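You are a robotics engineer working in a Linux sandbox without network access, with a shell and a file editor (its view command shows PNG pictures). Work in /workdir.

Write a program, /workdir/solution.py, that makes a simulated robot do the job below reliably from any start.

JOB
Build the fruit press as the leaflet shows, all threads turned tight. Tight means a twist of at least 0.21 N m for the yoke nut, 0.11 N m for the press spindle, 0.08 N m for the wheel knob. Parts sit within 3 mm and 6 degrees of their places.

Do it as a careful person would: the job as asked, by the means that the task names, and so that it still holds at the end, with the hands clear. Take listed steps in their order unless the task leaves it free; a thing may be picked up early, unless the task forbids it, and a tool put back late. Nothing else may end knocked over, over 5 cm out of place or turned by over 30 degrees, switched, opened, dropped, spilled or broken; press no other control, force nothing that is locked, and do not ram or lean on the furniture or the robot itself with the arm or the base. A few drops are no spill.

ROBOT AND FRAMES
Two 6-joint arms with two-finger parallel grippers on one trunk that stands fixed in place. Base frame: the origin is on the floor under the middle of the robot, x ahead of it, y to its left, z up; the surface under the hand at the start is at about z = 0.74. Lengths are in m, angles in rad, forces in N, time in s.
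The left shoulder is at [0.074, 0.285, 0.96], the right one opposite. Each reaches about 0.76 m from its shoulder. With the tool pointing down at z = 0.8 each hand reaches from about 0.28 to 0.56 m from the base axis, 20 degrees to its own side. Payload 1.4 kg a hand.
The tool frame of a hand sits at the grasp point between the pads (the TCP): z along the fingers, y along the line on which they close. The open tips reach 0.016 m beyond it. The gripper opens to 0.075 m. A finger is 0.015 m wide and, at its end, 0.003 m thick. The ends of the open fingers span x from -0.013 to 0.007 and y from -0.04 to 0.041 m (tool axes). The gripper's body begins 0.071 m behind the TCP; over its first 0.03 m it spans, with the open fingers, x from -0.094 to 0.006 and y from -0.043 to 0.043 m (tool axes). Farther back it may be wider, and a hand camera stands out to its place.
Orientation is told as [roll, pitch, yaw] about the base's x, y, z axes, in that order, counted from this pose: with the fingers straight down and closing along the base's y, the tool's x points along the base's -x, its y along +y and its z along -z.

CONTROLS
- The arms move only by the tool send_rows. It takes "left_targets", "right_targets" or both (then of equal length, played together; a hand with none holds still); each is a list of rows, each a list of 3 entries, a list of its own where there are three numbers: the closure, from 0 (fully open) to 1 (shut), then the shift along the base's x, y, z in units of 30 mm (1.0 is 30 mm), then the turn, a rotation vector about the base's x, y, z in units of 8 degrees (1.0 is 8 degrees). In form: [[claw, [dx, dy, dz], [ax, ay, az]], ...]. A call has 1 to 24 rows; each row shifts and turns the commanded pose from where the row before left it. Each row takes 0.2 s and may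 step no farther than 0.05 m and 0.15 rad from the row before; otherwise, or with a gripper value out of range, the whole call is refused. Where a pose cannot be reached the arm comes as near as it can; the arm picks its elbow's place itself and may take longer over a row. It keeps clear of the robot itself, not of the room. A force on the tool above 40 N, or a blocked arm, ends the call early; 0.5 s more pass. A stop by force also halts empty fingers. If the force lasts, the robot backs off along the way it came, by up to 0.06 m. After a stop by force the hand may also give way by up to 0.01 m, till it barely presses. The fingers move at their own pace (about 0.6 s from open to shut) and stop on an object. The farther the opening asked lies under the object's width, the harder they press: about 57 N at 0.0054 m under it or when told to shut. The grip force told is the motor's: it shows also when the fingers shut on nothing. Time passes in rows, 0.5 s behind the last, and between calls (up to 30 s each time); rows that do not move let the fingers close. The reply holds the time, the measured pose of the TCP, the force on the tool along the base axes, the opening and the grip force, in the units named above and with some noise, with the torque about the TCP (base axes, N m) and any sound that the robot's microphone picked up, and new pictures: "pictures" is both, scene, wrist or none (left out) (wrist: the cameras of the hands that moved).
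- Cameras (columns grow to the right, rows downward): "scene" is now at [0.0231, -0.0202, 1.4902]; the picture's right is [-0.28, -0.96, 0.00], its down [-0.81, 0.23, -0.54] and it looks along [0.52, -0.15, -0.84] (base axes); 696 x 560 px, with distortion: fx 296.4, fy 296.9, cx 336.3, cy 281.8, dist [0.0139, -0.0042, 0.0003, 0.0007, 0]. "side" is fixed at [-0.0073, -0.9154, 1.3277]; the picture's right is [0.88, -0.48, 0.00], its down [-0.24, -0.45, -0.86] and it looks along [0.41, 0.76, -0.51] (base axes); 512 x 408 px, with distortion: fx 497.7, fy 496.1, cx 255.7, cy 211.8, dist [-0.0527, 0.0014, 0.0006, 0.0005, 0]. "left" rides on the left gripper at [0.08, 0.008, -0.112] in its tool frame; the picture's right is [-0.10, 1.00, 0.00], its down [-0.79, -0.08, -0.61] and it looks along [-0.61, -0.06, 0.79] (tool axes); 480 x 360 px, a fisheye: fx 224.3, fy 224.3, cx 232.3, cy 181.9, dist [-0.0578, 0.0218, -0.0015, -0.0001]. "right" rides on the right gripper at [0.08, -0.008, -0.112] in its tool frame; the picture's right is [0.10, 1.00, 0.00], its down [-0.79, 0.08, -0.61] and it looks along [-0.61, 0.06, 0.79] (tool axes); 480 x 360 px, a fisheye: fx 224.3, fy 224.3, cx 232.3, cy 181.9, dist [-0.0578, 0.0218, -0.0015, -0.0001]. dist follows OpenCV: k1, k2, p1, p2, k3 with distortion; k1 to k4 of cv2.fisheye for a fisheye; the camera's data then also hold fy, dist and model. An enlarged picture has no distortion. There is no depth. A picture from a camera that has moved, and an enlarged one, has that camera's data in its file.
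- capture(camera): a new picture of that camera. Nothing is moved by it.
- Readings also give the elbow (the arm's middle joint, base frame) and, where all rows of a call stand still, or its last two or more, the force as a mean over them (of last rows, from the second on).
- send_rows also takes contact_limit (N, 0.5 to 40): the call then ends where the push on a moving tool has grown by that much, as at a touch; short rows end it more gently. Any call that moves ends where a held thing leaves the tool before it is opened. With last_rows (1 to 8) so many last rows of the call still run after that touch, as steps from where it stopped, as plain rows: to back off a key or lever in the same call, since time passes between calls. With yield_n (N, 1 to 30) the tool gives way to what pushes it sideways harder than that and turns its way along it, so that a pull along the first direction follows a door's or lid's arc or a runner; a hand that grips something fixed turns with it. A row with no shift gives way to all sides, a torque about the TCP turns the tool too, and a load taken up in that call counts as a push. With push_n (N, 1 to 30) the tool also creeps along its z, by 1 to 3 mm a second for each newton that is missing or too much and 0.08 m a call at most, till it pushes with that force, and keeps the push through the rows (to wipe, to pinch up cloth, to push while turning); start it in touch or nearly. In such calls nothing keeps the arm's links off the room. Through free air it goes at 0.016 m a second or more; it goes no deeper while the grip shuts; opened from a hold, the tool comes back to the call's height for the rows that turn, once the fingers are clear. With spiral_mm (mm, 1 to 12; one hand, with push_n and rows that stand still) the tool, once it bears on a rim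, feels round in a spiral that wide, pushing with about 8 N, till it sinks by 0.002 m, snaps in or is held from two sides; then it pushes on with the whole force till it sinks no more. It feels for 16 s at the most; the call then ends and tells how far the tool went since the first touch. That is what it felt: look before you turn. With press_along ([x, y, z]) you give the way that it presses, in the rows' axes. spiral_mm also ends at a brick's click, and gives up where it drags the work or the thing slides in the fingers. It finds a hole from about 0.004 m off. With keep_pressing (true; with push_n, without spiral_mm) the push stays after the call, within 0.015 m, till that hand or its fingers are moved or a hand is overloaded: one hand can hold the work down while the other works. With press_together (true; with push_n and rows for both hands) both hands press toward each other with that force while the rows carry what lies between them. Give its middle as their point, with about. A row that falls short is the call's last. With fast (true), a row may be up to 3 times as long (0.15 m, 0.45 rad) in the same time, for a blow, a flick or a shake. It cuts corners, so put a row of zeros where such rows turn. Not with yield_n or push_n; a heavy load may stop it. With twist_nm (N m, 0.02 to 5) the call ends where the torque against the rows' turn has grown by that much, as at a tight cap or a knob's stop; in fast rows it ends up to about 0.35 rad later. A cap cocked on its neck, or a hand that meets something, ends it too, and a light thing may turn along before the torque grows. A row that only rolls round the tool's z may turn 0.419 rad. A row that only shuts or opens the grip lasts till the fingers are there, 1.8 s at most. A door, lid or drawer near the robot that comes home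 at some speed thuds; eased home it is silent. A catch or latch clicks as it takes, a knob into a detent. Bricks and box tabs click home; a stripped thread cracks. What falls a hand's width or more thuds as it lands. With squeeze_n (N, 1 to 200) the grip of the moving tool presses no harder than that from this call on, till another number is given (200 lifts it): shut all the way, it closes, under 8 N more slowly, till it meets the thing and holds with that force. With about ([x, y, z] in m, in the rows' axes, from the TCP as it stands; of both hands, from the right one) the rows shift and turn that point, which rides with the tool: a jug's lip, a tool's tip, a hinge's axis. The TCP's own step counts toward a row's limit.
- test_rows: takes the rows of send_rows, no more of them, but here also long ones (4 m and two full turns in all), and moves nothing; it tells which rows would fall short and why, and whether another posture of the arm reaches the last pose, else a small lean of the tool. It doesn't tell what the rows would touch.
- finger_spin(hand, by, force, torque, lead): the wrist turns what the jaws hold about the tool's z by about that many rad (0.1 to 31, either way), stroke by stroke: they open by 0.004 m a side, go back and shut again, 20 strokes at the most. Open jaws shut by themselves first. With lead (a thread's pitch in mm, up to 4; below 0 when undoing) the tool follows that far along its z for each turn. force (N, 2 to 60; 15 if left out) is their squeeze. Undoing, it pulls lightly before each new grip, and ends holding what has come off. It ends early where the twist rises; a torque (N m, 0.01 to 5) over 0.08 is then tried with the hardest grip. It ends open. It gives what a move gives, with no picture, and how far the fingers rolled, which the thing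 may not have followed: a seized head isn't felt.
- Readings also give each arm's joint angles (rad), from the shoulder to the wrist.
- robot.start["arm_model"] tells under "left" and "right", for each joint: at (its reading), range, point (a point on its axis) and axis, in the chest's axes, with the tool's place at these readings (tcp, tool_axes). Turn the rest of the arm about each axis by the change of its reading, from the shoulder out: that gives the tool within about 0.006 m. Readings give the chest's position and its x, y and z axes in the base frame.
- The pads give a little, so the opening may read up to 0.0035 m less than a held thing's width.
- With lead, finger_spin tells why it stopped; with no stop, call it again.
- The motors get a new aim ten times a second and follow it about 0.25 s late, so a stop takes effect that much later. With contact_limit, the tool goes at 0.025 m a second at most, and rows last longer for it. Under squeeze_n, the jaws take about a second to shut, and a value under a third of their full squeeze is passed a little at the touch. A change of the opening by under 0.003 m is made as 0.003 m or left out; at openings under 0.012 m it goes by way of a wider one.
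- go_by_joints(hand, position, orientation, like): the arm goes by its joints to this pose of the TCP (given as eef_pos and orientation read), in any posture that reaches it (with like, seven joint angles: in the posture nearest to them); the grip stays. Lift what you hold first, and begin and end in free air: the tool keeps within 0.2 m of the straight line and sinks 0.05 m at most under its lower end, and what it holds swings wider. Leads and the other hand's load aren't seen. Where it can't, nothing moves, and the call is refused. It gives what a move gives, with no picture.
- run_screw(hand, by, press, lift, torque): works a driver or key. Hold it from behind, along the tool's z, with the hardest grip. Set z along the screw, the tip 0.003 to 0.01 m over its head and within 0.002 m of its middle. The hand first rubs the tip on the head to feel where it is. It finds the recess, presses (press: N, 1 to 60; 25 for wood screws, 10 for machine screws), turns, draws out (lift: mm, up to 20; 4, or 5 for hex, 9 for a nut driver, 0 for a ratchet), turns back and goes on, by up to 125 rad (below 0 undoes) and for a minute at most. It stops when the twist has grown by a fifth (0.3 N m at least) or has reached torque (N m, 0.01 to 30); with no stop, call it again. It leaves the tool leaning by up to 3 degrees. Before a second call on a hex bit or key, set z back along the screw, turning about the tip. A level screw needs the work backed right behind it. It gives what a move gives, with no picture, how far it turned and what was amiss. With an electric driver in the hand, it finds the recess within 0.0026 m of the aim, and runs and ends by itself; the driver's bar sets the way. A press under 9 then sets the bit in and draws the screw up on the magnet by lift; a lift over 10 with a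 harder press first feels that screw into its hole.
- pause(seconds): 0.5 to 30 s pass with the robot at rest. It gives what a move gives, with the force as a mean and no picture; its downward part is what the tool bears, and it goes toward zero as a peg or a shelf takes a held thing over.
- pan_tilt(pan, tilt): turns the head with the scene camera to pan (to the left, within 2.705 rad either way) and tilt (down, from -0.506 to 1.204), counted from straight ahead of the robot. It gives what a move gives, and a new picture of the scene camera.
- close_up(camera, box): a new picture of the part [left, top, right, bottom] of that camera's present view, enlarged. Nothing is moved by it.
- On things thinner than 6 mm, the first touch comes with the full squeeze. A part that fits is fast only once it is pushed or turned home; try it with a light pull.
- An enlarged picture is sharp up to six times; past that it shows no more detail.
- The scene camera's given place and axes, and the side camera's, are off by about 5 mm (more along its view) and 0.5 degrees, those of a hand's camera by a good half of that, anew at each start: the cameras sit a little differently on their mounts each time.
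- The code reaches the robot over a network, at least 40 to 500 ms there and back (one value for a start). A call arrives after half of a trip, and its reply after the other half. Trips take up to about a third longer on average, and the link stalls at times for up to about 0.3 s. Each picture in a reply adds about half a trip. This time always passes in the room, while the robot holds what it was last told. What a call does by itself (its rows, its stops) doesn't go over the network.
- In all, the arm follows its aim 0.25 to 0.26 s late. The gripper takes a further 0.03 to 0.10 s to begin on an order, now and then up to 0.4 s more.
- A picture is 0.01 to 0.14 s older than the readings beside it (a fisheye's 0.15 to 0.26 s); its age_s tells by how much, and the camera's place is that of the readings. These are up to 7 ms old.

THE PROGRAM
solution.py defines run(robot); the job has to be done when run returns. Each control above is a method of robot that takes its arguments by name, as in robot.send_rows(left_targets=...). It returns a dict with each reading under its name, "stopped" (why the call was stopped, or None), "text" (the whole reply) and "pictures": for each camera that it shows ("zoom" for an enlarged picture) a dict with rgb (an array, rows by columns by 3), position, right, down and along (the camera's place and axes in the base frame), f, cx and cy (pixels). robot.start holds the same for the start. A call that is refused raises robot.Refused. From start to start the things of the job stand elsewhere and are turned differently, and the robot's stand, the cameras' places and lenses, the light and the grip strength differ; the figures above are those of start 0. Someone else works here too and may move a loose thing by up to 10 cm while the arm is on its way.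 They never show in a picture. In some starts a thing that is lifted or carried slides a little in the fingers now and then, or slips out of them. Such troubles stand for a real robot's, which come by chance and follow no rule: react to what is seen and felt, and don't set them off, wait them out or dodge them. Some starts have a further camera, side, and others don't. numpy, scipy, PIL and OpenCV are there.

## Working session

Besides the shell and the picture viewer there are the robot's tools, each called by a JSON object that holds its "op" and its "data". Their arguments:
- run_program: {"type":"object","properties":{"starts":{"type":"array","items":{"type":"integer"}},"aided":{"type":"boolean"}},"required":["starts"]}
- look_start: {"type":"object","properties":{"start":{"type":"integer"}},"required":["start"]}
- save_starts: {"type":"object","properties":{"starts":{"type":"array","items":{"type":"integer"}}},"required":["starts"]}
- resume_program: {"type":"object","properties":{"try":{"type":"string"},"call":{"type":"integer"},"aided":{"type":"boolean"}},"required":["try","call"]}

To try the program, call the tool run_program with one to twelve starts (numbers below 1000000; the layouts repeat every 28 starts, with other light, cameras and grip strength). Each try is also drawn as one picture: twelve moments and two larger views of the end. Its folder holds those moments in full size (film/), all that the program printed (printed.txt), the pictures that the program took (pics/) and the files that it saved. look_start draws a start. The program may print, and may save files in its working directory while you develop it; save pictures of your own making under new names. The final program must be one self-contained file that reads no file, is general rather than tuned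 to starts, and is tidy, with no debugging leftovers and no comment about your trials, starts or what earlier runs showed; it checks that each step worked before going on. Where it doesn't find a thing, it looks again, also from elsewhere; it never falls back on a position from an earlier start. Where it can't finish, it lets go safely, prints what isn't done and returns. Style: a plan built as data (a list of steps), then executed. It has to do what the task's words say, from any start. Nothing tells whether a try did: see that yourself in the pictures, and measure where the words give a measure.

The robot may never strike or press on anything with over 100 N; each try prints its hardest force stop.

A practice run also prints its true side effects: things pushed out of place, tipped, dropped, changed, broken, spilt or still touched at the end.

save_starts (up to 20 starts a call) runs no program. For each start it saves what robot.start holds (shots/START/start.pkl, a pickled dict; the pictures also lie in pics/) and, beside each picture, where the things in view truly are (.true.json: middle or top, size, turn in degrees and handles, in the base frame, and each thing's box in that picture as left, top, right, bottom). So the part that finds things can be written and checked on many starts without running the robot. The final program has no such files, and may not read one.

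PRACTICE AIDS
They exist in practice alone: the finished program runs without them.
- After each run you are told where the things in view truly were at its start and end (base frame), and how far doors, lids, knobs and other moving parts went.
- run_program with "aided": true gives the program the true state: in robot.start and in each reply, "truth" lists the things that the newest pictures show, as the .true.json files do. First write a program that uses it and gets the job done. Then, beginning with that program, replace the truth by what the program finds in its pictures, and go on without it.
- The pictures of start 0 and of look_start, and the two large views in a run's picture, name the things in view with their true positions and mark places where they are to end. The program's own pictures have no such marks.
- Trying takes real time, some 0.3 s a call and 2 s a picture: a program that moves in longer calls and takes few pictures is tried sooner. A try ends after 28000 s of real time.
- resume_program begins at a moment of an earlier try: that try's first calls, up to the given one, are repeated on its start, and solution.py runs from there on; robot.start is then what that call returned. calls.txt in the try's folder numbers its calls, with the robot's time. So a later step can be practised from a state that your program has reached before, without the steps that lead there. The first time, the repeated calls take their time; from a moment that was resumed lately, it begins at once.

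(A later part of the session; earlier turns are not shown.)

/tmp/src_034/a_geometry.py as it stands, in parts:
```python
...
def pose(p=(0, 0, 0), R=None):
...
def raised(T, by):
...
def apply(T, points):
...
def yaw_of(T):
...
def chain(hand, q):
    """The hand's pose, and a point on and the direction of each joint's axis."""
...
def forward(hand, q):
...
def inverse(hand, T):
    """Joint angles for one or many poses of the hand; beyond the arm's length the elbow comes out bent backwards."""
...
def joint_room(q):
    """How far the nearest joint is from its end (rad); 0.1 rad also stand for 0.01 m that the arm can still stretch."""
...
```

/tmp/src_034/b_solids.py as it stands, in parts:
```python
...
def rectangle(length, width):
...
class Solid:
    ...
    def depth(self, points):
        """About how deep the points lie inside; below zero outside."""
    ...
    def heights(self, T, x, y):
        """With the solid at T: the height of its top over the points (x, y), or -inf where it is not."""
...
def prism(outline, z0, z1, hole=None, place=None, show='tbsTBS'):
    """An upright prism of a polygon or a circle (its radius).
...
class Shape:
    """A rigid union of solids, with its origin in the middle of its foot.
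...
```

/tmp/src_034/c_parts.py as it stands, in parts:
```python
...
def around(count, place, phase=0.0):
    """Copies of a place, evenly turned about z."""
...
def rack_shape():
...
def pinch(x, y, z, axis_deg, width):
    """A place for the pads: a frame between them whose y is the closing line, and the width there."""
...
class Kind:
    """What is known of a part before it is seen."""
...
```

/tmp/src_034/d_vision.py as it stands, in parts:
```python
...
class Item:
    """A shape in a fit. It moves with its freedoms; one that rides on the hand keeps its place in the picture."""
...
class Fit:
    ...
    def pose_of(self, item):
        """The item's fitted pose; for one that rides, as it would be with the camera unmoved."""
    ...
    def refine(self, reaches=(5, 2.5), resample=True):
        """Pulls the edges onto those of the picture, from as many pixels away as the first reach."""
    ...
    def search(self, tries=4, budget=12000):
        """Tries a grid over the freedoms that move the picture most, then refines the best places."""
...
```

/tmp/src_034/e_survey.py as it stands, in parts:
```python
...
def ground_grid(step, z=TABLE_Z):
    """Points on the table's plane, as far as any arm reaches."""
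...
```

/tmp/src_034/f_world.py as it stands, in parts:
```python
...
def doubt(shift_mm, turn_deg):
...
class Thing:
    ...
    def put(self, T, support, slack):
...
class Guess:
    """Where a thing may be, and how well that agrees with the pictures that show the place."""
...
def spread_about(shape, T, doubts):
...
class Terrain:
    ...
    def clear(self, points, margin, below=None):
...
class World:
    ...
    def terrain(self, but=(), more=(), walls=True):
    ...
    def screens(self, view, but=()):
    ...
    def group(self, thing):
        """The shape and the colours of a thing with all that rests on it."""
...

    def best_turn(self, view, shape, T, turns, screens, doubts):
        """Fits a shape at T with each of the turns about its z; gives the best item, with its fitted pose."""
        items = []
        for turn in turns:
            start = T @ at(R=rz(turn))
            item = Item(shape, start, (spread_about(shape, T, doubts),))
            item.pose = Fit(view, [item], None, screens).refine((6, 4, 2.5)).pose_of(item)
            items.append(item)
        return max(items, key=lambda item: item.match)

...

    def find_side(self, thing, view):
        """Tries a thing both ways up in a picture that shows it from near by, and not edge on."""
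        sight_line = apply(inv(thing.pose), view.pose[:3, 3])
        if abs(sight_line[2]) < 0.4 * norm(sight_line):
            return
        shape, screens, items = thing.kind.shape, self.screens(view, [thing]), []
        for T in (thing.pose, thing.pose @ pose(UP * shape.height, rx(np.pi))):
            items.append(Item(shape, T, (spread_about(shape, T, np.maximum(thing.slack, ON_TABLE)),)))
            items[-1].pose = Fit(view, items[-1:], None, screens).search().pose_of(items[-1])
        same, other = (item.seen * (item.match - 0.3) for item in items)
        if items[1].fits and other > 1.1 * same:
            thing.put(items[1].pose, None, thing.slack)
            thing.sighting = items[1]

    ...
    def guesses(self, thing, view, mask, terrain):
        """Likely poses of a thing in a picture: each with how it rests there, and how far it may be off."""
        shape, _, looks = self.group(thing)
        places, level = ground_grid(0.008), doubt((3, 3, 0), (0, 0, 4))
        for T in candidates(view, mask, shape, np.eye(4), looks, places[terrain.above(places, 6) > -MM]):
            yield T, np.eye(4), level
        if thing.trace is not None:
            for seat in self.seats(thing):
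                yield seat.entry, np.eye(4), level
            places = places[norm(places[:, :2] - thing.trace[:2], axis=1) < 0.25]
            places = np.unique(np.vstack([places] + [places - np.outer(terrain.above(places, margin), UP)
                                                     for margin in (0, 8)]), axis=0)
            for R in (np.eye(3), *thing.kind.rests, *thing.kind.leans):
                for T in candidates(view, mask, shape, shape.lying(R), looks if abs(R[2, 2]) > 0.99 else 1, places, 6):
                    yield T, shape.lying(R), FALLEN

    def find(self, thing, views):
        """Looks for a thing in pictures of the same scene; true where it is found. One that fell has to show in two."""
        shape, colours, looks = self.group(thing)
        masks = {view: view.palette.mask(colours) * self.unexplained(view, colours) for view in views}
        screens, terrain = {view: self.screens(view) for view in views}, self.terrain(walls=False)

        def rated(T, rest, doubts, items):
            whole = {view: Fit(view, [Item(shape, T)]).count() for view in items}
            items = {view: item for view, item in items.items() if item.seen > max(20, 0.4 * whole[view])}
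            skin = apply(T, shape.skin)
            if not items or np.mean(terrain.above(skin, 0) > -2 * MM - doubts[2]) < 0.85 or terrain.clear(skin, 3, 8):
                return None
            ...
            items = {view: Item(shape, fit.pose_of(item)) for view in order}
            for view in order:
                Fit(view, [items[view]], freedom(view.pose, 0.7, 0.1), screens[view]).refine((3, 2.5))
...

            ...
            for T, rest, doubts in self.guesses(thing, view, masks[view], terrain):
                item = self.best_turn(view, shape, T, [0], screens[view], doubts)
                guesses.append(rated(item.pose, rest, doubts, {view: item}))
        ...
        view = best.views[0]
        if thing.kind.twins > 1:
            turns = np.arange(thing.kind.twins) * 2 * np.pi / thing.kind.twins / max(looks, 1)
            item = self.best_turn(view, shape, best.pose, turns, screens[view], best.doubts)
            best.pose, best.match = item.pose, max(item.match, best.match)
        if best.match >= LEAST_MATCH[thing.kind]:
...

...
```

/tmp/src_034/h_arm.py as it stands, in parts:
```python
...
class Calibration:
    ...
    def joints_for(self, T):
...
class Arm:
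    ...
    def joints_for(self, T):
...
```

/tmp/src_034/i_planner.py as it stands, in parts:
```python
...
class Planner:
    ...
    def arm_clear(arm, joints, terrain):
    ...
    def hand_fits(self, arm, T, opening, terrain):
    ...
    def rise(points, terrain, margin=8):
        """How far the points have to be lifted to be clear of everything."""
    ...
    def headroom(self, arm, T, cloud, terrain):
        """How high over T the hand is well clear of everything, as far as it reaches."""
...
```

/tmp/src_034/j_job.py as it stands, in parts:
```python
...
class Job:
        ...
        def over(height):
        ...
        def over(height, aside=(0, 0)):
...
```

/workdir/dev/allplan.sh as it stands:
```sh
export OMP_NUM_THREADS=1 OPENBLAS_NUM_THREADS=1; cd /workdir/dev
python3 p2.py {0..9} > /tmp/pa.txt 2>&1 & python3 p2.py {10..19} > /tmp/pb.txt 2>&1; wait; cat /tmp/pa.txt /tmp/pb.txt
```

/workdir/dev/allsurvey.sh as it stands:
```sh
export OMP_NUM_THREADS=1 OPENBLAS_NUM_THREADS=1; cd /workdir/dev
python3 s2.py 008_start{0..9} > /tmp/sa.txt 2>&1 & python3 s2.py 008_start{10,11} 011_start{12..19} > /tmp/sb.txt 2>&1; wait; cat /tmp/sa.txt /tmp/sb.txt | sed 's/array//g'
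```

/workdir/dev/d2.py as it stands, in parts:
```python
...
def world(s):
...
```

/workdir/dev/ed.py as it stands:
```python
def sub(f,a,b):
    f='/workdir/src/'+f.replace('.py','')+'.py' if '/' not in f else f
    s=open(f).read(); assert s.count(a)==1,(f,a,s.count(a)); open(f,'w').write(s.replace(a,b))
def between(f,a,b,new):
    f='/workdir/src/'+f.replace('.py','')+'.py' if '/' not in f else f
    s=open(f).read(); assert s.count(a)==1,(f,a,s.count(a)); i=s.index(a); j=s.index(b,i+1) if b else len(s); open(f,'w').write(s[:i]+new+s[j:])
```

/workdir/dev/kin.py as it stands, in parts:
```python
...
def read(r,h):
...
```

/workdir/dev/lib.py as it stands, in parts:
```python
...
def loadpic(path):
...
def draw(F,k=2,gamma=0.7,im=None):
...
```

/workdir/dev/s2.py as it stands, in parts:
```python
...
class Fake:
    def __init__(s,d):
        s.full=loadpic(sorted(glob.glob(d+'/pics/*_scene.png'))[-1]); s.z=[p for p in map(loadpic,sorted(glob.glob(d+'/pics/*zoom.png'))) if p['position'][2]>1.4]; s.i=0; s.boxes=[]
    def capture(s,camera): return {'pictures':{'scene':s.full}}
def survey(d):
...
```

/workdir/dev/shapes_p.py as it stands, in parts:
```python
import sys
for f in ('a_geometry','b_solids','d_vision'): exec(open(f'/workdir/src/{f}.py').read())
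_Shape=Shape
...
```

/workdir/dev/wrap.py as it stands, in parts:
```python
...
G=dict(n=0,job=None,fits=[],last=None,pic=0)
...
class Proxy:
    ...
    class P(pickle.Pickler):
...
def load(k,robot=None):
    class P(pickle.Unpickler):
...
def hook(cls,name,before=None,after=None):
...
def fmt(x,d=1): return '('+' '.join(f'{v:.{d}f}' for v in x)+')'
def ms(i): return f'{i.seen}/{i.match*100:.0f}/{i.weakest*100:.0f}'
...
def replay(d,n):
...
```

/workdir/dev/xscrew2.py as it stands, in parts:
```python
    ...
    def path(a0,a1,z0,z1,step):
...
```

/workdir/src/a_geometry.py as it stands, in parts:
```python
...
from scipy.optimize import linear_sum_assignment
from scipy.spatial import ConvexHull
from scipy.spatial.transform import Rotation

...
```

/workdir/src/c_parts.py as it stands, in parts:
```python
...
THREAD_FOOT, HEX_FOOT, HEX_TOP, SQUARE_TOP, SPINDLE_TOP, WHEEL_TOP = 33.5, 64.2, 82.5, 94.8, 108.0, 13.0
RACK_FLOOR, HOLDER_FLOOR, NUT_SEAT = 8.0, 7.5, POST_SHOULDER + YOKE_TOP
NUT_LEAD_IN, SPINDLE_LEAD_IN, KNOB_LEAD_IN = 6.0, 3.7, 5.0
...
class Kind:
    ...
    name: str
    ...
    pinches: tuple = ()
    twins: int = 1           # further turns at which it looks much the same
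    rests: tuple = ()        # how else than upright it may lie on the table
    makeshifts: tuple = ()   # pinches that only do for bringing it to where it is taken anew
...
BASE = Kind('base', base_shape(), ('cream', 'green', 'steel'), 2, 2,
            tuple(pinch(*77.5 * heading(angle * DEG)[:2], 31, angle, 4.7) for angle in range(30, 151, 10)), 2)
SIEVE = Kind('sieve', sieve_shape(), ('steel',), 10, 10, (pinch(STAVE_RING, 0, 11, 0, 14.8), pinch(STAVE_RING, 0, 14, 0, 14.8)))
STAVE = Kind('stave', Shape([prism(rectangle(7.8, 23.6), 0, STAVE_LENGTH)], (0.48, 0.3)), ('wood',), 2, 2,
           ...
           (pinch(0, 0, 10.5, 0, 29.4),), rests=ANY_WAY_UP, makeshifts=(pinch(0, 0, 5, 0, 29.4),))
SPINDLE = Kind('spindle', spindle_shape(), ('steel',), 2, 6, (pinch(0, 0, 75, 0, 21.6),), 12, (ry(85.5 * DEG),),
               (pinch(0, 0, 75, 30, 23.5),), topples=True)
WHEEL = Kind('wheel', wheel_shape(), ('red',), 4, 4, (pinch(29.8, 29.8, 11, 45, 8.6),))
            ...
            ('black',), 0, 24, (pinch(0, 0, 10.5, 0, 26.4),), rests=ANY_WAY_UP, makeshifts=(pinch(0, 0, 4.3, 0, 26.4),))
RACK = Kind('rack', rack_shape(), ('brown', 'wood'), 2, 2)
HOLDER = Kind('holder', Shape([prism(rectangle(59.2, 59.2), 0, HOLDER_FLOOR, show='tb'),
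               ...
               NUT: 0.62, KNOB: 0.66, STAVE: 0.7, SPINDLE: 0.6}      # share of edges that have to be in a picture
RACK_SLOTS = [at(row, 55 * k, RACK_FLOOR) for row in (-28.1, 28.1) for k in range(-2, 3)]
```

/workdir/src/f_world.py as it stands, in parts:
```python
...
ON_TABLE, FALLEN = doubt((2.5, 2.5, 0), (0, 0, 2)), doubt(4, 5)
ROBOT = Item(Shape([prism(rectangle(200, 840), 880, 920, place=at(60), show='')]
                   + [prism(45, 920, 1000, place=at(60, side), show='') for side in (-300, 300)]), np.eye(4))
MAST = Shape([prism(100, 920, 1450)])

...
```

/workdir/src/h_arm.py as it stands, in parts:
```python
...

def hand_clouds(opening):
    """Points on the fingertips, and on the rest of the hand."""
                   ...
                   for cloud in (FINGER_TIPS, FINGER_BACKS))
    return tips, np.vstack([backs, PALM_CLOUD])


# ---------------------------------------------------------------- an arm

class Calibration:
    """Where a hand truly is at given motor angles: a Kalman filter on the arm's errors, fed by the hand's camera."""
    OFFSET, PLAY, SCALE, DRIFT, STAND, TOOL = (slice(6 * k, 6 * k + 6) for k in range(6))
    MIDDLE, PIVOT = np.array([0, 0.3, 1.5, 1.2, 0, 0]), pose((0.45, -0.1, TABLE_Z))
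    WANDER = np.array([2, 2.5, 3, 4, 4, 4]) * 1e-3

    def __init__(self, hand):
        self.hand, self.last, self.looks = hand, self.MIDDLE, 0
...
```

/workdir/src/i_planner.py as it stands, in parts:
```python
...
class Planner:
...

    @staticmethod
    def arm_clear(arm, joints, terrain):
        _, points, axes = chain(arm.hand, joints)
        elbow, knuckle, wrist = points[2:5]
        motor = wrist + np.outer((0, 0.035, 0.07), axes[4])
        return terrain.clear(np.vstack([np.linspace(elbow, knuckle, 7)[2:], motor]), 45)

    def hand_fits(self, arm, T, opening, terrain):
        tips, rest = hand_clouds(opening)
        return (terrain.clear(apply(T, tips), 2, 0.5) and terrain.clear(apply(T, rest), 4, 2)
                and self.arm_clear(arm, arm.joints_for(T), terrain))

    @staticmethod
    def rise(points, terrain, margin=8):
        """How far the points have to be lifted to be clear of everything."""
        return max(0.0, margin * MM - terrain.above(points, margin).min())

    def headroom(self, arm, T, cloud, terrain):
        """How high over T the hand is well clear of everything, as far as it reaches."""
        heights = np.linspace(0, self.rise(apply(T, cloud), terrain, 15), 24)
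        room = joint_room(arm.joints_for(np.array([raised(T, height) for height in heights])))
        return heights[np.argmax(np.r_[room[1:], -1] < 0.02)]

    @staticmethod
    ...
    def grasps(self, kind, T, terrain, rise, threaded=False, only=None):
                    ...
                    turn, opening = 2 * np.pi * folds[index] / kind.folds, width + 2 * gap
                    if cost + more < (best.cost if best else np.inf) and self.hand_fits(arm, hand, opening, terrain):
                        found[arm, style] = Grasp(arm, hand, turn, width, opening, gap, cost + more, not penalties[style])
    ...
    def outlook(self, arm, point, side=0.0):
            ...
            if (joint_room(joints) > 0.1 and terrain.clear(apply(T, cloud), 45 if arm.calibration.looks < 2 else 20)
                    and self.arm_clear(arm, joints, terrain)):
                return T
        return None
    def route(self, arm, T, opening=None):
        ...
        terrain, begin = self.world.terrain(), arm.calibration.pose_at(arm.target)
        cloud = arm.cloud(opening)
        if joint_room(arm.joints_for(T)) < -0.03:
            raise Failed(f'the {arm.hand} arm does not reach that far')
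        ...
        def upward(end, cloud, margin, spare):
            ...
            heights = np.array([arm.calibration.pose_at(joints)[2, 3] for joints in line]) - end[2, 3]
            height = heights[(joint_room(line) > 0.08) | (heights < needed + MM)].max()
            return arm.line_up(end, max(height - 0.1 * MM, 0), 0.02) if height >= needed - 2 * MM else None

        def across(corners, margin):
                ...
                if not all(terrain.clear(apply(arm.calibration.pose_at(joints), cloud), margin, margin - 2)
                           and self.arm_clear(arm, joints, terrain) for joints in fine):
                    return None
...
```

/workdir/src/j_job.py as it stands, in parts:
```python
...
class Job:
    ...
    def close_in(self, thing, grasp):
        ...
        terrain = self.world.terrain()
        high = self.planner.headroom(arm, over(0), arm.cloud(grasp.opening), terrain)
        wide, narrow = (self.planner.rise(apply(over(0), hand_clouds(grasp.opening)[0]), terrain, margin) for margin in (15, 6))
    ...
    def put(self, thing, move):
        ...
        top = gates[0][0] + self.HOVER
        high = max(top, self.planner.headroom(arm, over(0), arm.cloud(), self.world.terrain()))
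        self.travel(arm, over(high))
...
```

View /workdir/v/a.png

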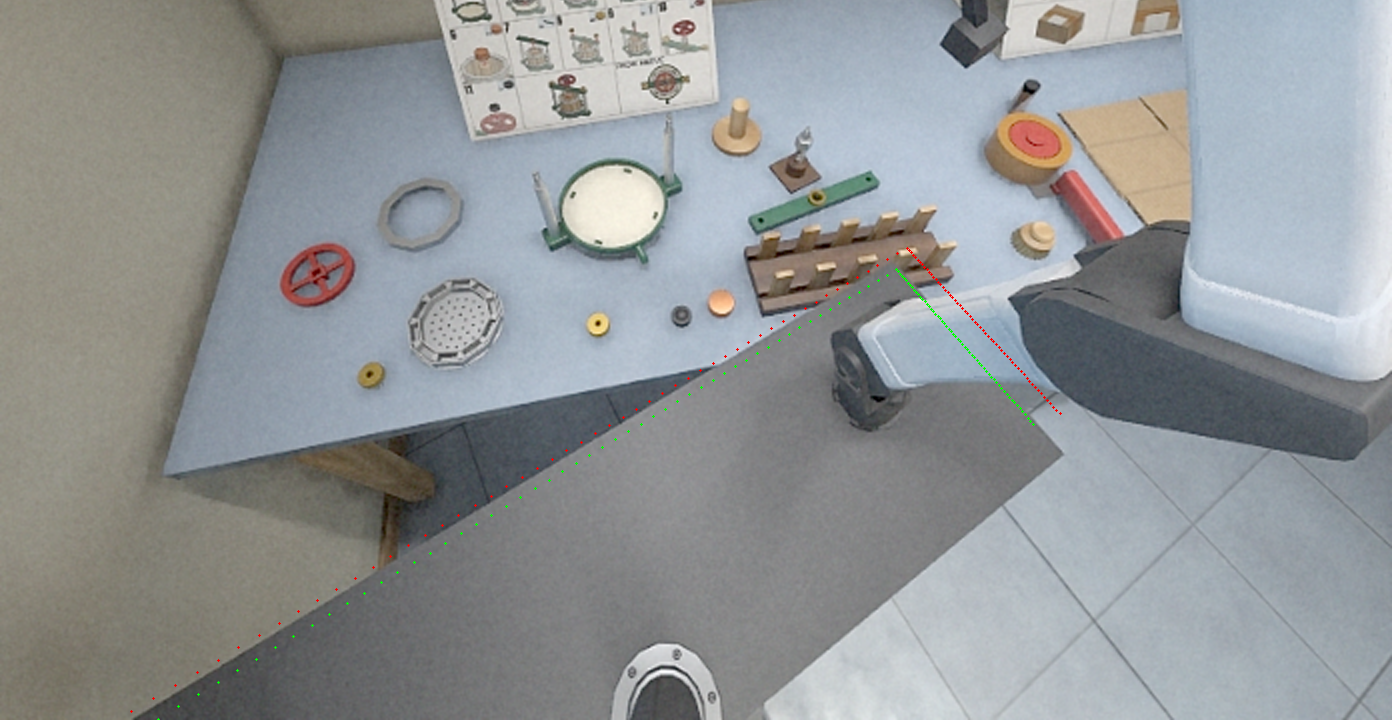

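```bash
cd /workdir/dev; export OMP_NUM_THREADS=1 OPENBLAS_NUM_THREADS=1; cat > e_.py <<'E'
from ed import *
import re
s=open('s2.py').read()
s=s.replace("""        s.full=loadpic(sorted(glob.glob(d+'/pics/*_scene.png'))[-1]); s.z=[p for p in map(loadpic,sorted(glob.glob(d+'/pics/*zoom.png'))) if p['position'][2]>1.4]; s.i=0; s.boxes=[]""",
"""        fs=[f for f in sorted(glob.glob(d+'/pics/*_scene.png')) if int(os.path.basename(f).split('_')[0])<14]; s.full=loadpic(fs[-1]); n=int(os.path.basename(fs[-1]).split('_')[0]); s.z=[]
        while os.path.exists(f:=f'{d}/pics/{(n:=n+1):03d}_zoom.png') and (p:=loadpic(f))['position'][2]>1.4: s.z.append(p)""")
open('s2.py','w').write(s)
sub('f_world',"prism(rectangle(200, 840), 880, 920, place=at(60), show='')]","prism(rectangle(250, 870), 780, 862, place=at(40), show='')]")
sub('f_world',"[prism(45, 920, 1000, place=at(60, side), show='') for side in (-300, 300)]","[prism(50, 862, 1000, place=at(60, side), show='') for side in (-300, 300)]")
sub('f_world',"MAST = Shape([prism(100, 920, 1450)])","MAST = Shape([prism(100, 862, 1450)])")
E
python3 e_.py; cat > s3.py <<'E'
from s2 import *
G0=Guess.__init__
def gi(s,*a): G0(s,*a); 
import lib
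def bf(w,t,views): print('--',t.name); G['t']=t
def after_bt(w,item,view,shape,T,turns,screens,doubts):
    if G['t'].name in sys.argv[2:]: print('   ',fmt(T[:2,3]*1e3,0),'->',fmt(item.pose[:2,3]*1e3,0),f'{np.degrees(yaw_of(item.pose)):.0f}',ms(item))
hook(World,'find',lambda w,t,v:G.update(t=t),lambda w,r,t,v:print('--',t.name,r and fmt(t.middle*1e3,0)) if t.name in sys.argv[2:] or not r else 0); hook(World,'best_turn',after=after_bt)
def gi(s,*a):
    G0(s,*a)
    if G['t'].name in sys.argv[2:]: print('        guess match %.2f score %.2f'%(s.match,s.score))
Guess.__init__=gi
w,H,F,R=survey('../runs/'+sys.argv[1]); cv2.imwrite('../v/a.png',draw(F,1))
print(' '.join(f'{t.name.split()[-1][:4]}{ms(t.sighting)}' for t in w.things if t.sighting))
E
python3 s3.py 034_start30 rack 'thrust cap'
```

```text
    (218 -450) -> (221 -445) -19 1691/34/9
        guess match 0.34 score 0.73
    (226 -430) -> (225 -432) -19 1702/41/19
        guess match 0.41 score 0.78
    (230 -418) -> (231 -415) 161 1693/32/21
        guess match 0.32 score 0.68
    (238 -394) -> (241 -386) 161 1690/54/31
        guess match 0.54 score 0.87
-- rack (241 -386 752)
    (846 -218) -> (847 -221) -0 56/76/69
        guess match 0.76 score 1.02
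    (710 -226) -> (711 -227) -0 55/58/55
        guess match 0.58 score 0.84
    (774 -398) -> (774 -397) -0 55/39/30
        guess match 0.39 score 0.68
    (814 -306) -> (817 -309) -0 55/60/56
        guess match 0.60 score 0.80
-- thrust cap False
base1007/88/86 rack627/55/4 siev1228/80/79 hoop289/82/74 bloc180/93/92 yoke275/94/84 hold149/93/87 whee371/73/67 nut77/80/76 nut77/87/81 knob64/87/85 spin96/56/53 1109/5/4 2109/74/70 3109/73/69 4110/72/68 5111/74/71 6111/6/1 7110/66/61 8111/75/68 9111/73/66 1083/65/56
```

```bash
cd /workdir/dev; export OMP_NUM_THREADS=1 OPENBLAS_NUM_THREADS=1; cat ed.py; grep -n "twins" ../src/*.py; cat > e_.py <<'E'
from ed import *
sub('c_parts',"    twins: int = 1           # further turns at which it looks much the same\n","    aliases: tuple = ()      # poses in its own frame at which it looks much the same, though it is not\n")
sub('c_parts',"for angle in range(30, 151, 10)), 2)","for angle in range(30, 151, 10)),\n            tuple(around(4, at())[1:]))")
sub('c_parts',"(pinch(0, 0, 75, 0, 21.6),), 12, (ry(85.5 * DEG),),\n               (pinch(0, 0, 75, 30, 23.5),), topples=True)","(pinch(0, 0, 75, 0, 21.6),), tuple(around(24, at())[1:12]),\n               rests=(ry(85.5 * DEG),), makeshifts=(pinch(0, 0, 75, 30, 23.5),), topples=True)")
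sub('c_parts',"RACK = Kind('rack', rack_shape(), ('brown', 'wood'), 2, 2)","RACK = Kind('rack', rack_shape(), ('brown', 'wood'), 2, 2, aliases=(at(y=-RACK_PITCH), at(y=RACK_PITCH)))")
sub('c_parts',"RACK_FLOOR, HOLDER_FLOOR, NUT_SEAT = 8.0, 7.5,","RACK_PITCH, RACK_FLOOR, HOLDER_FLOOR, NUT_SEAT = 55.0, 8.0, 7.5,")
sub('c_parts',"at(row, 55 * k,","at(row, RACK_PITCH * k,")
between('f_world',"    def best_turn(","    def find_side(",'''    @staticmethod
    def best_of(view, shape, poses, screens, doubts):
        """Fits a shape at each of the poses; gives the best item, with its fitted pose."""
        items = [Item(shape, T, (spread_about(shape, T, doubts),)) for T in poses]
        for item in items:
            fit = Fit(view, [item], None, screens)
            item.pose = (fit.search(2, 2000) if shape.radius > 0.1 else fit.refine((6, 4, 2.5))).pose_of(item)
        return max(items, key=lambda item: item.match)

    def find_turn(self, thing, view):
        """Tries a thing at all its turns in a picture that shows it from near by."""
        poses, doubts = [thing.pose @ alias for alias in (at(), *thing.kind.aliases)], np.r_[thing.doubt[:5], 5 * DEG]
        item = self.best_of(view, thing.kind.shape, poses, self.screens(view, [thing]), doubts)
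        if item.fits:
            thing.put(item.pose, thing.support, doubts)

''')
sub('f_world',"item = self.best_turn(view, shape, T, [0], screens[view], doubts)","item = self.best_of(view, shape, [T], screens[view], doubts)")
sub('f_world',"""        if thing.kind.twins > 1:
            turns = np.arange(thing.kind.twins) * 2 * np.pi / thing.kind.twins / max(looks, 1)
            item = self.best_turn(view, shape, best.pose, turns, screens[view], best.doubts)
""","""        if thing.kind.aliases:
            poses = [best.pose @ alias for alias in (at(), *thing.kind.aliases)]
            item = self.best_of(view, shape, poses, screens[view], best.doubts)
""")
sub('f_world',"shape, colours, looks = self.group(thing)\n        masks","shape, colours, _ = self.group(thing)\n        masks")
sub('f_world',"""        places, level = ground_grid(0.008), doubt((3, 3, 0), (0, 0, 4))
""","""        places, level = ground_grid(0.008), doubt((3, 3, 0), (0, 0, 4))
        places = places[KDTree(self.table).query(places, distance_upper_bound=0.2)[0] < shape.radius + 0.02]
""")
sub('a_geometry',"from scipy.spatial import ConvexHull\n","from scipy.spatial import ConvexHull, KDTree\n")
E
python3 e_.py; sed -n '/def find_turn/,/def find_side/p' ../src/f_world.py | tail -5; sed -i "s/def after_bt(w,item,view,shape,T,turns,screens,doubts):/def after_bt(w,item,view,shape,Ts,screens,doubts):\n    T=Ts[0]/; s/hook(World,'best_turn',after=after_bt)/bo=World.best_of; World.best_of=lambda w,*a:(lambda r:(after_bt(w,r,*a),r)[1])(bo(*a))/" s3.py;  python3 s3.py 034_start30 rack 'thrust cap'
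```

```text
def sub(f,a,b):
    f='/workdir/src/'+f.replace('.py','')+'.py' if '/' not in f else f
    s=open(f).read(); assert s.count(a)==1,(f,a,s.count(a)); open(f,'w').write(s.replace(a,b))
def between(f,a,b,new):
    f='/workdir/src/'+f.replace('.py','')+'.py' if '/' not in f else f
    s=open(f).read(); assert s.count(a)==1,(f,a,s.count(a)); i=s.index(a); j=s.index(b,i+1) if b else len(s); open(f,'w').write(s[:i]+new+s[j:])
../src/c_parts.py:92:    twins: int = 1           # further turns at which it looks much the same
../src/f_world.py:268:        turns = np.arange(thing.kind.twins) * 2 * np.pi / thing.kind.twins / thing.kind.looks
../src/f_world.py:355:        if thing.kind.twins > 1:
../src/f_world.py:356:            turns = np.arange(thing.kind.twins) * 2 * np.pi / thing.kind.twins / max(looks, 1)
        item = self.best_of(view, thing.kind.shape, poses, self.screens(view, [thing]), doubts)
        if item.fits:
            thing.put(item.pose, thing.support, doubts)

    def find_side(self, thing, view):
    (218 -450) -> (223 -438) -19 1693/72/62
        guess match 0.72 score 1.10
    (226 -430) -> (223 -438) -19 1693/72/62
        guess match 0.72 score 1.10
    (230 -418) -> (233 -408) 161 1688/34/21
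        guess match 0.34 score 0.68
    (238 -394) -> (241 -386) 161 1691/54/31
        guess match 0.54 score 0.87
    (223 -438) -> (223 -438) -19 1693/72/62
-- rack (223 -438 752)
    (262 -254) -> (264 -254) 0 83/87/80
        guess match 0.87 score 1.21
    (270 -258) -> (264 -254) 0 83/87/81
        guess match 0.87 score 1.22
    (122 -718) -> (121 -717) -0 55/59/55
        guess match 0.59 score 0.80
    (694 -226) -> (695 -225) -0 55/51/40
        guess match 0.51 score 0.79
-- thrust cap (264 -254 748)
base1007/88/85 rack630/80/45 siev1228/79/78 hoop289/82/74 bloc180/93/92 yoke275/94/86 hold149/93/88 whee371/73/68 cap83/87/79 nut77/81/77 nut77/87/81 knob64/87/85 spin96/58/55 1111/67/61 284/70/61 3111/77/73 4111/78/74 5111/65/59 674/69/65 7110/75/67 8110/73/66 9110/69/64 10110/67/63
```

```bash
cd /workdir/dev; export OMP_NUM_THREADS=1 OPENBLAS_NUM_THREADS=1; grep -n "STATE\|CARRY" ../runs/034_start30/log.txt | sed -n 1,22p | cut -c1-150; sed -n 312,330p ../runs/034_start30/log.txt | cut -c1-200; sed -n 40,53p ../runs/034_start30/log.txt | cut -c1-160;  sed -n 283,284p ../runs/034_start30/calls.txt | cut -c1-200
```

```text
134:[124] STATE prepared ee4cc8f6ccec call 122 t 206.8
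137:[124] STATE pull ee4cc8f6ccec call 122 t 206.8
160:[146] CARRY sieve right tilt 0/0 gaps 10/10 cost 1.2 to press base (0 0 22)
161:[146] STATE carry fae7cc4fa5bb call 145 t 244.8
169:[154] STATE put ca29dceb2c6b call 154 t 262.5
172:[156] STATE recover 5ac75d16cd08 call 156 t 266.3
183:[166] CARRY sieve right tilt 0/0 gaps 10/10 cost 1.8 to press base (0 0 22)
184:[166] STATE carry 8538c245b72a call 161 t 275.6
192:[173] STATE put 175e07de8af0 call 173 t 301.7
206:[185] CARRY stave 10 right tilt 0/0 gaps 10/10 cost 1.3 to sieve (15 48 3)
207:[185] STATE carry 94c08e6a8fca call 184 t 325.0
215:[192] STATE put c46279076055 call 192 t 342.4
228:[203] CARRY stave 5 right tilt 0/0 gaps 10/10 cost 1.6 to sieve (-40 29 3)
229:[203] STATE carry 5e203a7abdc3 call 202 t 362.4
236:[209] STATE put 7be475dbb540 call 209 t 376.5
249:[220] CARRY stave 9 right tilt 0/0 gaps 10/6 cost 1.8 to sieve (-40 -29 3)
250:[220] STATE carry 2514239c11dd call 219 t 397.7
257:[226] STATE put 5ab908cf5756 call 226 t 412.5
270:[238] CARRY stave 4 right tilt 10/10 gaps 10/10 cost 2.2 to sieve (-15 48 3)
271:[238] STATE carry a768cd0b60ab call 237 t 434.7
280:[246] STATE put f6caa5d37560 call 246 t 449.1
294:[258] CARRY stave 8 right tilt 10/10 gaps 10/10 cost 1.6 to sieve (40 29 3)
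[276]  r rows1 z102 lag (-1.0 -1.8 -3.2) (0.1 0.5 -0.0) F (-1 0 0) M (0.02 0.02 0.02) w27.9
[277]  r rows6 z138 lag (0.8 -1.7 1.9) (0.1 -0.2 0.2) F (-1 0 -2) M (0.00 -0.04 -0.04) w27.9
[278]  LOOK r corr (-0.1 1.1 -0.1) (-0.0 0.0 0.2) sieve:1965/84/82(0.3 -0.4 -0.1) base:1122/80/72(0.2 -0.4 0.0) 8:236/88/75(0.0 -0.4 -0.1) 5:216/83/80 0.4s
[278] PLACED stave 8 (-0.0 -0.1 -0.0 -0.5 0.1 0.6)
[278] CARRY stave 3 right tilt 20/20 gaps 10/10 cost 2.6 to sieve (40 -29 3)
[278] STATE carry 4713214a7280 call 277 t 515.9
[279]  r rows2 z164 lag (0.5 -1.6 1.5) (0.1 -0.0 0.3) F (1 -0 -1) M (0.01 -0.01 -0.01) w27.9
[280]  r rows23 z182 lag (0.7 -0.6 0.0) (0.0 -0.3 -0.5) F (-0 0 1) M (0.00 -0.01 -0.03) w27.9
[281]  LOOK r corr (1.2 -0.7 -0.0) (-0.1 -0.2 -0.3) rack:409/78/77 yoke:198/90/88 block:131/94/92 holder:112/83/76 0.2s
[282]  LOOK r corr (-0.3 0.4 0.2) (0.2 0.1 0.0) rack:612/78/77(0.1 -0.1 0.0) 3:30/87/83(0.1 -0.1 0.0) yoke:395/96/90 1:130/66/64 0.2s
[283] TEXT None right hand out of reach, approached as far as the arm can: row 6 (row 6: the arm would meet the robot's body; short by 0.004 m and 0.017 rad)
[283]  r rows11 z125 lag (0.0 0.0 0.0) (0.0 0.0 0.0) F (-0 -0 1) M (0.00 0.01 -0.02) w27.9
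[284] TEXT None right hand out of reach, approached as far as the arm can: row 6 (row 6: the arm would meet the robot's body; short by 0.003 m and 0.0 rad)
[284] NOTE mishap the right arm falls short
[284] STATE recover f4888288bc12 call 284 t 530.1
[284] CARRY stave 7 right tilt 10/10 gaps 10/10 cost 1.9 to sieve (-50 0 3)
[284] STATE carry f4888288bc12 call 284 t 530.1
[285]  r rows4 z173 lag (1.6 -3.9 1.1) (-0.9 -0.5 0.3) F (-0 1 -1) M (-0.03 -0.06 -0.01) w27.9
[286]  r rows9 z113 lag (-0.4 -0.6 -2.9) (-0.0 -0.0 0.2) F (-1 1 -0) M (0.00 -0.02 0.00) w27.9
[34]  l rows11 z262 lag (-1.1 -1.3 0.3) (-0.3 -0.2 0.2) F (1 -1 1) M (0.07 0.01 0.00) w70.0
[35]  LOOK l corr (10.0 3.3 -2.0) (1.9 0.9 -0.4) sieve:391/62/55 wheel:180/64/56 base:141/74/67 rack:123/46/26 0.3s
[36]  l rows10 z209 lag (-0.3 0.7 -1.8) (-0.1 0.5 -0.1) F (0 -2 0) M (0.00 -0.02 0.00) w70.0
[37]  LOOK l corr (3.5 7.3 1.4) (0.5 0.1 -0.2) sieve:551/58/55 base:315/69/57 rack:193/54/17 yoke:126/78/70 0.3s
[38]  l rows15 z210 lag (0.8 -1.0 -0.9) (-0.1 0.0 0.2) F (0 0 0) M (0.04 0.00 -0.01) w70.0
[39]  LOOK l corr (2.0 -4.5 5.0) (-0.6 0.1 -0.1) sieve:595/62/59 base:299/71/64 wheel:273/69/65 hoop:173/83/70 0.2s
[40] TEXT None left hand out of reach, approached as far as the arm can: row 9 (row 9: the arm would meet the robot's body; short by 0.006 m and 0.017 rad)
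[40]  l rows12 z224 lag (0.0 0.0 0.0) (0.0 0.0 0.0) F (0 0 1) M (-0.03 -0.01 0.00) w70.0
[41]  LOOK l corr (-0.1 2.1 -2.4) (0.1 0.0 0.5) sieve:205/62/54 wheel:151/54/41 base:30/33/23 nut:26/62/58 0.2s
[42]  LOOK l corr (-0.5 -0.0 0.1) (0.2 0.1 0.0) sieve:244/60/57 wheel:206/57/38 base:31/25/15 nut:30/67/60 0.2s
[43] TEXT None left hand out of reach, approached as far as the arm can: row 1 (row 1: the arm would meet the robot's body; short by 0.006 m and 0.0 rad)
[44] TEXT None left hand out of reach, approached as far as the arm can: row 1 (row 1: the arm would meet the robot's body; short by 0.037 m and 0.035 rad)
[45] TEXT None left hand out of reach, approached as far as the arm can: row 1 (row 1: the arm would meet the robot's body; short by 0.037 m and 0.035 rad)
[46] TEXT None left hand out of reach, approached as far as the arm can: row 1 (row 1: the arm would meet the robot's body; short by 0.04 m and 0.035 rad)
283 527.8 s send_rows
284 530.1 s send_rows
```

```bash
cd /workdir/dev; export OMP_NUM_THREADS=1 OPENBLAS_NUM_THREADS=1; cat > e_.py <<'E'
from ed import *
sub('h_arm','''def hand_clouds(opening):''','''@functools.lru_cache(maxsize=64)
def hand_clouds(opening):''')
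sub('h_arm','''    return tips, np.vstack([backs, PALM_CLOUD])

''','''    return tips, np.vstack([backs, PALM_CLOUD])


def clears_robot(hand, joints, opening):
    """Whether the robot will let the hand go there; it goes by the motors to keep it off its body and the upper arm."""
    T, (_, shoulder, elbow, *_), _ = chain(hand, joints)
    points = apply(T, np.vstack(hand_clouds(opening))[::3])
    along = ((points - shoulder) @ (elbow - shoulder) / UPPER_ARM ** 2).clip(0, 1)
    return (norm(points - shoulder - np.outer(along, elbow - shoulder), axis=1).min() > 0.055
            and all(solid.depth(points).max() < -margin * MM for solid, margin in zip(ROBOT.shape.solids, (5, 18, 18))))

''')
E
python3 e_.py; cat > b6.py <<'E'
from b1 import *
from wrap import *
print('free refused',np.mean([not clears_robot(h,inverse(h,T),.075) for h,T in Fr]),'boundary passed',np.mean([clears_robot(h,inverse(h,T),.075) for h,T,w,s in B]))
bad=[(h,T) for h,T,w,s in B if clears_robot(h,inverse(h,T),.075)]
for h,T in bad[:30]:
    q=inverse(h,T); _,pts,ax=chain(h,q); P=apply(T,C); print(h,T[:3,3],q.round(1),[round(-s.depth(P).max()*1000) for s in ROBOT.shape.solids],np.hypot(P[:,0],P[:,1]).min().round(3))
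for h in HANDS: print([clears_robot(h,q,.075) for q in (Job.PARKED[h],np.r_[0,Planner.TUCKED,0],np.r_[0,Planner.TUCKED,1.5],np.r_[0,Planner.TUCKED,2],np.r_[0,Planner.TUCKED,-2])])
j,_,_=load('f4888288bc12'); a=j.arms[1]; print(clears_robot(a.hand,a.motors,a.opening),forward(a.hand,a.motors)[:3,3],a.pose[:3,3],[-s.depth(apply(forward(a.hand,a.motors),np.vstack(hand_clouds(a.opening)))).max() for s in ROBOT.shape.solids])
j,a,_,_=replay('../runs/034_start30',41); print(clears_robot(a.hand,a.motors,a.opening),a.motors)
t=time.time(); [clears_robot(a.hand,a.motors,.03) for _ in range(1000)]; print(time.time()-t)
E
python3 b6.py
```

```text
free refused 0.1748099891422367 boundary passed 0.02225519287833828
left [ 0.0923 -0.0731  0.9842] [-1.7 -0.1  2.1  0.5  0.1 -1.1] [84, 143, 197] 0.005
left [0.276  0.1132 0.8061] [-0.7  0.1  2.5  0.3 -0.2 -1.8] [4, 321, 144] 0.209
right [ 0.1279 -0.2092  0.8951] [ 0.9 -0.3  2.4  1.2  0.2  0.8] [7, 32, 369] 0.143
right [ 0.0895 -0.136   0.9652] [ 1.7 -0.2  2.1  1.4 -0.1  0.9] [85, 64, 279] 0.038
left [0.2773 0.0762 0.8186] [-0.9  0.2  2.3  0.4  0.  -1.4] [4, 286, 184] 0.168
left [0.1932 0.3163 0.8852] [-0.2 -0.4  2.6  1.1  0.  -1.5] [11, 483, 20] 0.261
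right [0.1023 0.0349 0.9937] [ 1.6 -0.   1.9  0.9 -0.1  1. ] [100, 185, 147] 0.001
right [ 0.1761 -0.2262  0.9303] [ 0.6 -0.7  2.4  1.2 -0.3 -1.5] [47, 17, 363] 0.149
left [0.2817 0.1231 0.8418] [-0.8 -0.2  2.7  0.2 -0.  -1.9] [3, 326, 115] 0.201
left [0.1328 0.0699 0.9679] [-1.7 -0.2  2.2  1.1  0.5 -0.9] [77, 228, 114] 0.028
right [ 0.2717 -0.1146  0.817 ] [0.9 0.1 2.5 0.4 0.  1.5] [3, 154, 314] 0.185
right [ 0.1011 -0.0511  0.9336] [ 1.7 -0.3  2.4  0.6 -0.4  0.4] [36, 48, 234] 0.014
right [ 0.1134 -0.0101  0.9153] [ 1.7 -0.1  2.3  0.7 -0.4  1.1] [22, 161, 193] 0.001
right [ 0.1583 -0.1827  0.8977] [ 0.5 -0.7  2.6  1.   0.  -1.4] [10, 23, 362] 0.138
right [0.1185 0.1185 0.9436] [ 1.7  0.2  2.   0.4 -0.4  1.5] [46, 253, 96] 0.01
[True, True, True, True, True]
[True, True, True, True, True]
False [ 0.1807 -0.4433  0.865 ] [ 0.1982 -0.4305  0.8662] [np.float64(0.0002047926619171414), np.float64(0.09529692519278926), np.float64(0.6369062751216208)]
False [-0.803  -0.568   2.2989  1.3783 -0.0103 -0.0699]
0.13331151008605957
```

```bash
cd /workdir/dev; export OMP_NUM_THREADS=1 OPENBLAS_NUM_THREADS=1; cat > e_.py <<'E'
from ed import *
sub('f_world',"rectangle(250, 870), 780, 862","rectangle(250, 870), 740, 862")
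sub('i_planner','''    def hand_fits(self, arm, T, opening, terrain):
        tips, rest = hand_clouds(opening)
        return (terrain.clear(apply(T, tips), 2, 0.5) and terrain.clear(apply(T, rest), 4, 2)
                and self.arm_clear(arm, arm.joints_for(T), terrain))
''','''    def hand_fits(self, arm, T, opening, terrain, rise=0.0):
        tips, rest = hand_clouds(opening)
        return (terrain.clear(apply(T, tips), 2, 0.5) and terrain.clear(apply(T, rest), 4, 2)
                and self.arm_clear(arm, arm.joints_for(T), terrain)
                and all(clears_robot(arm.hand, arm.joints_for(raised(T, height)), opening) for height in {0.0, rise}))
''')
sub('i_planner','''        room = joint_room(arm.joints_for(np.array([raised(T, height) for height in heights])))
        return heights[np.argmax(np.r_[room[1:], -1] < 0.02)]
''','''        line = arm.joints_for(np.array([raised(T, height) for height in heights[1:]]))
        return heights[np.argmin([joint_room(joints) >= 0.02 and clears_robot(arm.hand, joints, opening)
                                  for joints in line] + [False])]
''')
sub('i_planner','''    def headroom(self, arm, T, cloud, terrain):''','''    def headroom(self, arm, T, opening, terrain):''')
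sub('i_planner','''self.rise(apply(T, cloud), terrain, 15), 24)''','''self.rise(apply(T, arm.cloud(opening)), terrain, 15), 24)''')
sub('j_job',"headroom(arm, over(0), arm.cloud(grasp.opening), terrain)","headroom(arm, over(0), grasp.opening, terrain)")
sub('j_job',"headroom(arm, over(0), arm.cloud(), self.world.terrain())","headroom(arm, over(0), arm.opening, self.world.terrain())")
sub('i_planner',"and self.hand_fits(arm, hand, opening, terrain):","and self.hand_fits(arm, hand, opening, terrain, rise):")
sub('i_planner',"""                    and self.arm_clear(arm, joints, terrain)):
                return T""","""                    and self.arm_clear(arm, joints, terrain) and clears_robot(arm.hand, joints, WIDEST)):
                return T""")
sub('i_planner',"""        cloud = arm.cloud(opening)
        if joint_room""","""        opening = opening or arm.opening
        cloud = arm.cloud(opening)
        if joint_room""")
sub('i_planner',"""            height = heights[(joint_room(line) > 0.08) | (heights < needed + MM)].max()
""","""            free = np.cumprod([clears_robot(arm.hand, joints, opening) for joints in line]) & (joint_room(line) > 0.08)
            height = heights[(free > 0) | (heights < needed + MM)].max()
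""")
sub('i_planner',"""                           and self.arm_clear(arm, joints, terrain) for joints in fine):""","""                           and self.arm_clear(arm, joints, terrain)
                           and (margin < 5 or clears_robot(arm.hand, joints, opening)) for joints in fine):""")
E
python3 e_.py; cat p2.py; sh allsurvey.sh | cut -c1-200
```

```text
# the whole job on a perfect kinematic robot, without pictures

from wrap import *
W=sys.modules["wrap"]; W.log=lambda *a:None; W.save=lambda *a,**k:None
OUT=[]; S=dict(width=None,rows=0,turn=0)
class R0:
    def __init__(s,n): s.start=pickle.load(open(f'/workdir/shots/{n}/start.pkl','rb'))
def send(a,rows,**k):
    S['rows']+=len(rows)+5; a.motors=a.target-a.play*a.sides
    a.opening=max((1-a.closure)*WIDEST,S['width'] if a.closure==1 else 0)
    if 'twist_nm' in k:
        th,pl=S['screw']; S['turn']+=th.pose[2,3]-pl.pose[2,3]<.0004
        if S['turn']>0:
            if S['turn']>1: a.target=S['t']; a.motors=a.target-a.play*a.sides
            else: a.target=(S['t']+a.target)/2; a.motors=a.target-a.play*a.sides
            S['t']=a.target; raise Blocked('twist')
    S['t']=a.target
Arm._send=send
class Seen: fits=True
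def look(j,arm,wanted=(),points=None,half=0):
    arm.calibration.looks+=1
    for t in j.world.things: t.sighting=Seen; t.doubt=np.minimum(t.doubt,.01) if t.doubt is not None else None
Job.look=look
def rf(j,t,g): S['width']=g.width; S['turn']=0
hook(Job,'reach_for',rf); hook(Job,'screw',lambda j,t,p,*a:S.update(screw=(t,p)))
def bc(j,th,mv):
    a=mv.take.arm; OUT.append((th.name.split()[-1][:5]+':' if th.kind is not STAVE else '')+f'{a.hand[0]}{np.degrees(tilt_of(mv.take.pose)):.0f}'+('' if mv.take.firm else 'm')+('' if mv.take.gap>.009 else f'g{mv.take.gap*1e3:.0f}')+('' if mv.give.gap>.009 else f'G{mv.give.gap*1e3:.0f}')+(f's{j.planner.sweep(a,mv.give.pose,mv.place.pose[:3,3],-1):.1f}' if mv.place.thread else '')+('>' if mv.place.support in (None,j.world.rack,j.world.holder) else ''))
hook(Job,'carry',bc)
hook(Job,'pull',lambda j,g,s:OUT.append(f'pull{norm(s)*1e3:.0f}{g.arm.hand[0]}'))
hook(Job,'rake',lambda j,t,g,s:OUT.append(f'SLIDE {t.name} {g.arm.hand[0]}{np.degrees(tilt_of(g.pose)):.0f} {fmt(s*1e3,0)}'))
def rec(j,m): raise KeyError(m)
Job.recover=rec; World.find_side=lambda *a:None; Job.caught=lambda *a:True
def make(n):
    w=load(f'/workdir/worlds/{n}.pkl'); job=G['job']=Job(R0(n)); job.world=job.planner.world=job.head.world=w
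    for t,xy in {7:{w.cap:(0.385,0.098),w.nuts[1]:(0.363,0.033),w.knob:(0.352,-0.03)},1:{w.cap:(0.21,-0.287)},12:{w.wheel:(0.2,0.55)}}.get(n,{}).items():
        if not t.located: t.put(flat(*xy),None,ON_TABLE)
    for a in job.arms: a.target=a.farthest=job.PARKED[a.hand].copy(); a.motors=a.target.copy(); a.parked=True; a.aim=forward(a.hand,a.motors); a.opening=.07; a.mount_known=True
    return job
def whole(job):
    for st in make_plan(job.world): job.do(st)
if __name__=='__main__':
  for n in map(int,sys.argv[1:]):
    t0=time.time(); OUT.clear(); S['rows']=0; job=make(n)
    try: whole(job)
    except KeyError as e: e=e.args[0]; OUT.append('FAILED '+str(e)+' @'+'<'.join(f.name for f in traceback.extract_tb(e.__traceback__)[::-1] if f.name!='g')[:40])
    print(n,' '.join(OUT),f"[{S['rows']*.2:.0f}s {time.time()-t0:.0f}cpu]",flush=True)
0 10 missing [] base87 rack85 siev71 hoop85 bloc92 yoke91 hold87 whee67 cap94 nut84 nut78 knob85 spin53 err 10.0
1 10 missing [] base87 rack84 siev76 hoop82 bloc93 yoke94 hold88 whee71 cap87 nut78 nut80 knob86 spin51 err 11.0
2 10 missing [] base89 rack81 siev78 hoop85 bloc92 yoke94 hold92 whee67 cap90 nut87 nut81 knob88 spin55 err 11.0
3 10 missing [] base86 rack86 siev69 hoop85 bloc92 yoke92 hold86 whee68 cap90 nut87 nut86 knob88 spin54 err 10.0
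4 9 missing [] base88 rack86 siev76 hoop87 bloc92 yoke94 hold89 whee71 cap92 nut85 nut84 knob85 spin49 err 11.0
5 11 missing [] base87 rack85 siev82 hoop80 bloc89 yoke94 hold87 whee70 cap86 nut82 nut76 knob81 spin45 err 10.0
6 10 missing [] base89 rack85 siev76 hoop83 bloc93 yoke91 hold86 whee71 cap91 nut77 nut77 knob88 spin49 err 10.0
7 9 missing ['thrust cap', 'second nut', 'knob'] base89 rack85 siev79 hoop85 bloc92 yoke91 hold89 whee73 nut84 spin51 err 10.0
8 10 missing [] base89 rack86 siev78 hoop86 bloc92 yoke95 hold95 whee72 cap92 nut78 nut80 knob85 spin58 err 10.0
9 11 missing [] base87 rack82 siev84 hoop85 bloc90 yoke94 hold90 whee74 cap88 nut82 nut77 knob68 spin50 err 10.0
10 10 missing [] base87 rack85 siev76 hoop84 bloc90 yoke93 hold90 whee69 cap83 nut82 nut79 knob84 spin47 err 10.0
11 10 missing [] base88 rack86 siev77 hoop84 bloc92 yoke91 hold88 whee73 cap94 nut82 nut85 knob86 spin52 err 11.0
12 14 missing ['hand wheel'] base88 rack88 siev79 hoop82 bloc89 yoke90 hold90 cap92 nut81 nut78 knob87 spin50 err 8.0
13 13 missing [] base88 rack85 siev81 hoop87 bloc91 yoke93 hold87 whee75 cap91 nut81 nut79 knob82 spin44 err 10.0
14 12 missing [] base85 rack86 siev69 hoop85 bloc93 yoke93 hold89 whee67 cap86 nut83 nut82 knob88 spin54 err 10.0
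15 13 missing [] base86 rack84 siev80 hoop83 bloc92 yoke92 hold89 whee70 cap90 nut80 nut81 knob84 spin49 err 10.0
16 12 missing [] base88 rack87 siev75 hoop84 bloc92 yoke91 hold85 whee72 cap91 nut85 nut86 knob85 spin47 err 11.0
17 14 missing [] base87 rack85 siev77 hoop81 bloc91 yoke92 hold90 whee75 cap87 nut76 nut78 knob82 spin52 err 10.0
18 13 missing [] base87 rack85 siev79 hoop76 bloc90 yoke92 hold89 whee76 cap91 nut83 nut79 knob85 spin56 err 10.0
19 12 missing [] base88 rack86 siev73 hoop87 bloc93 yoke95 hold86 whee74 cap90 nut83 nut79 knob88 spin55 err 10.0
```

```bash
cd /workdir/dev; cp /tmp/pa.txt /tmp/pa0.txt; cp /tmp/pb.txt /tmp/pb0.txt; sh allplan.sh | cut -c1-330
```

```text
Still running in the background as job /tmp/bash_jobs.1000/2ec00eaf3018 (pid 11701).
```

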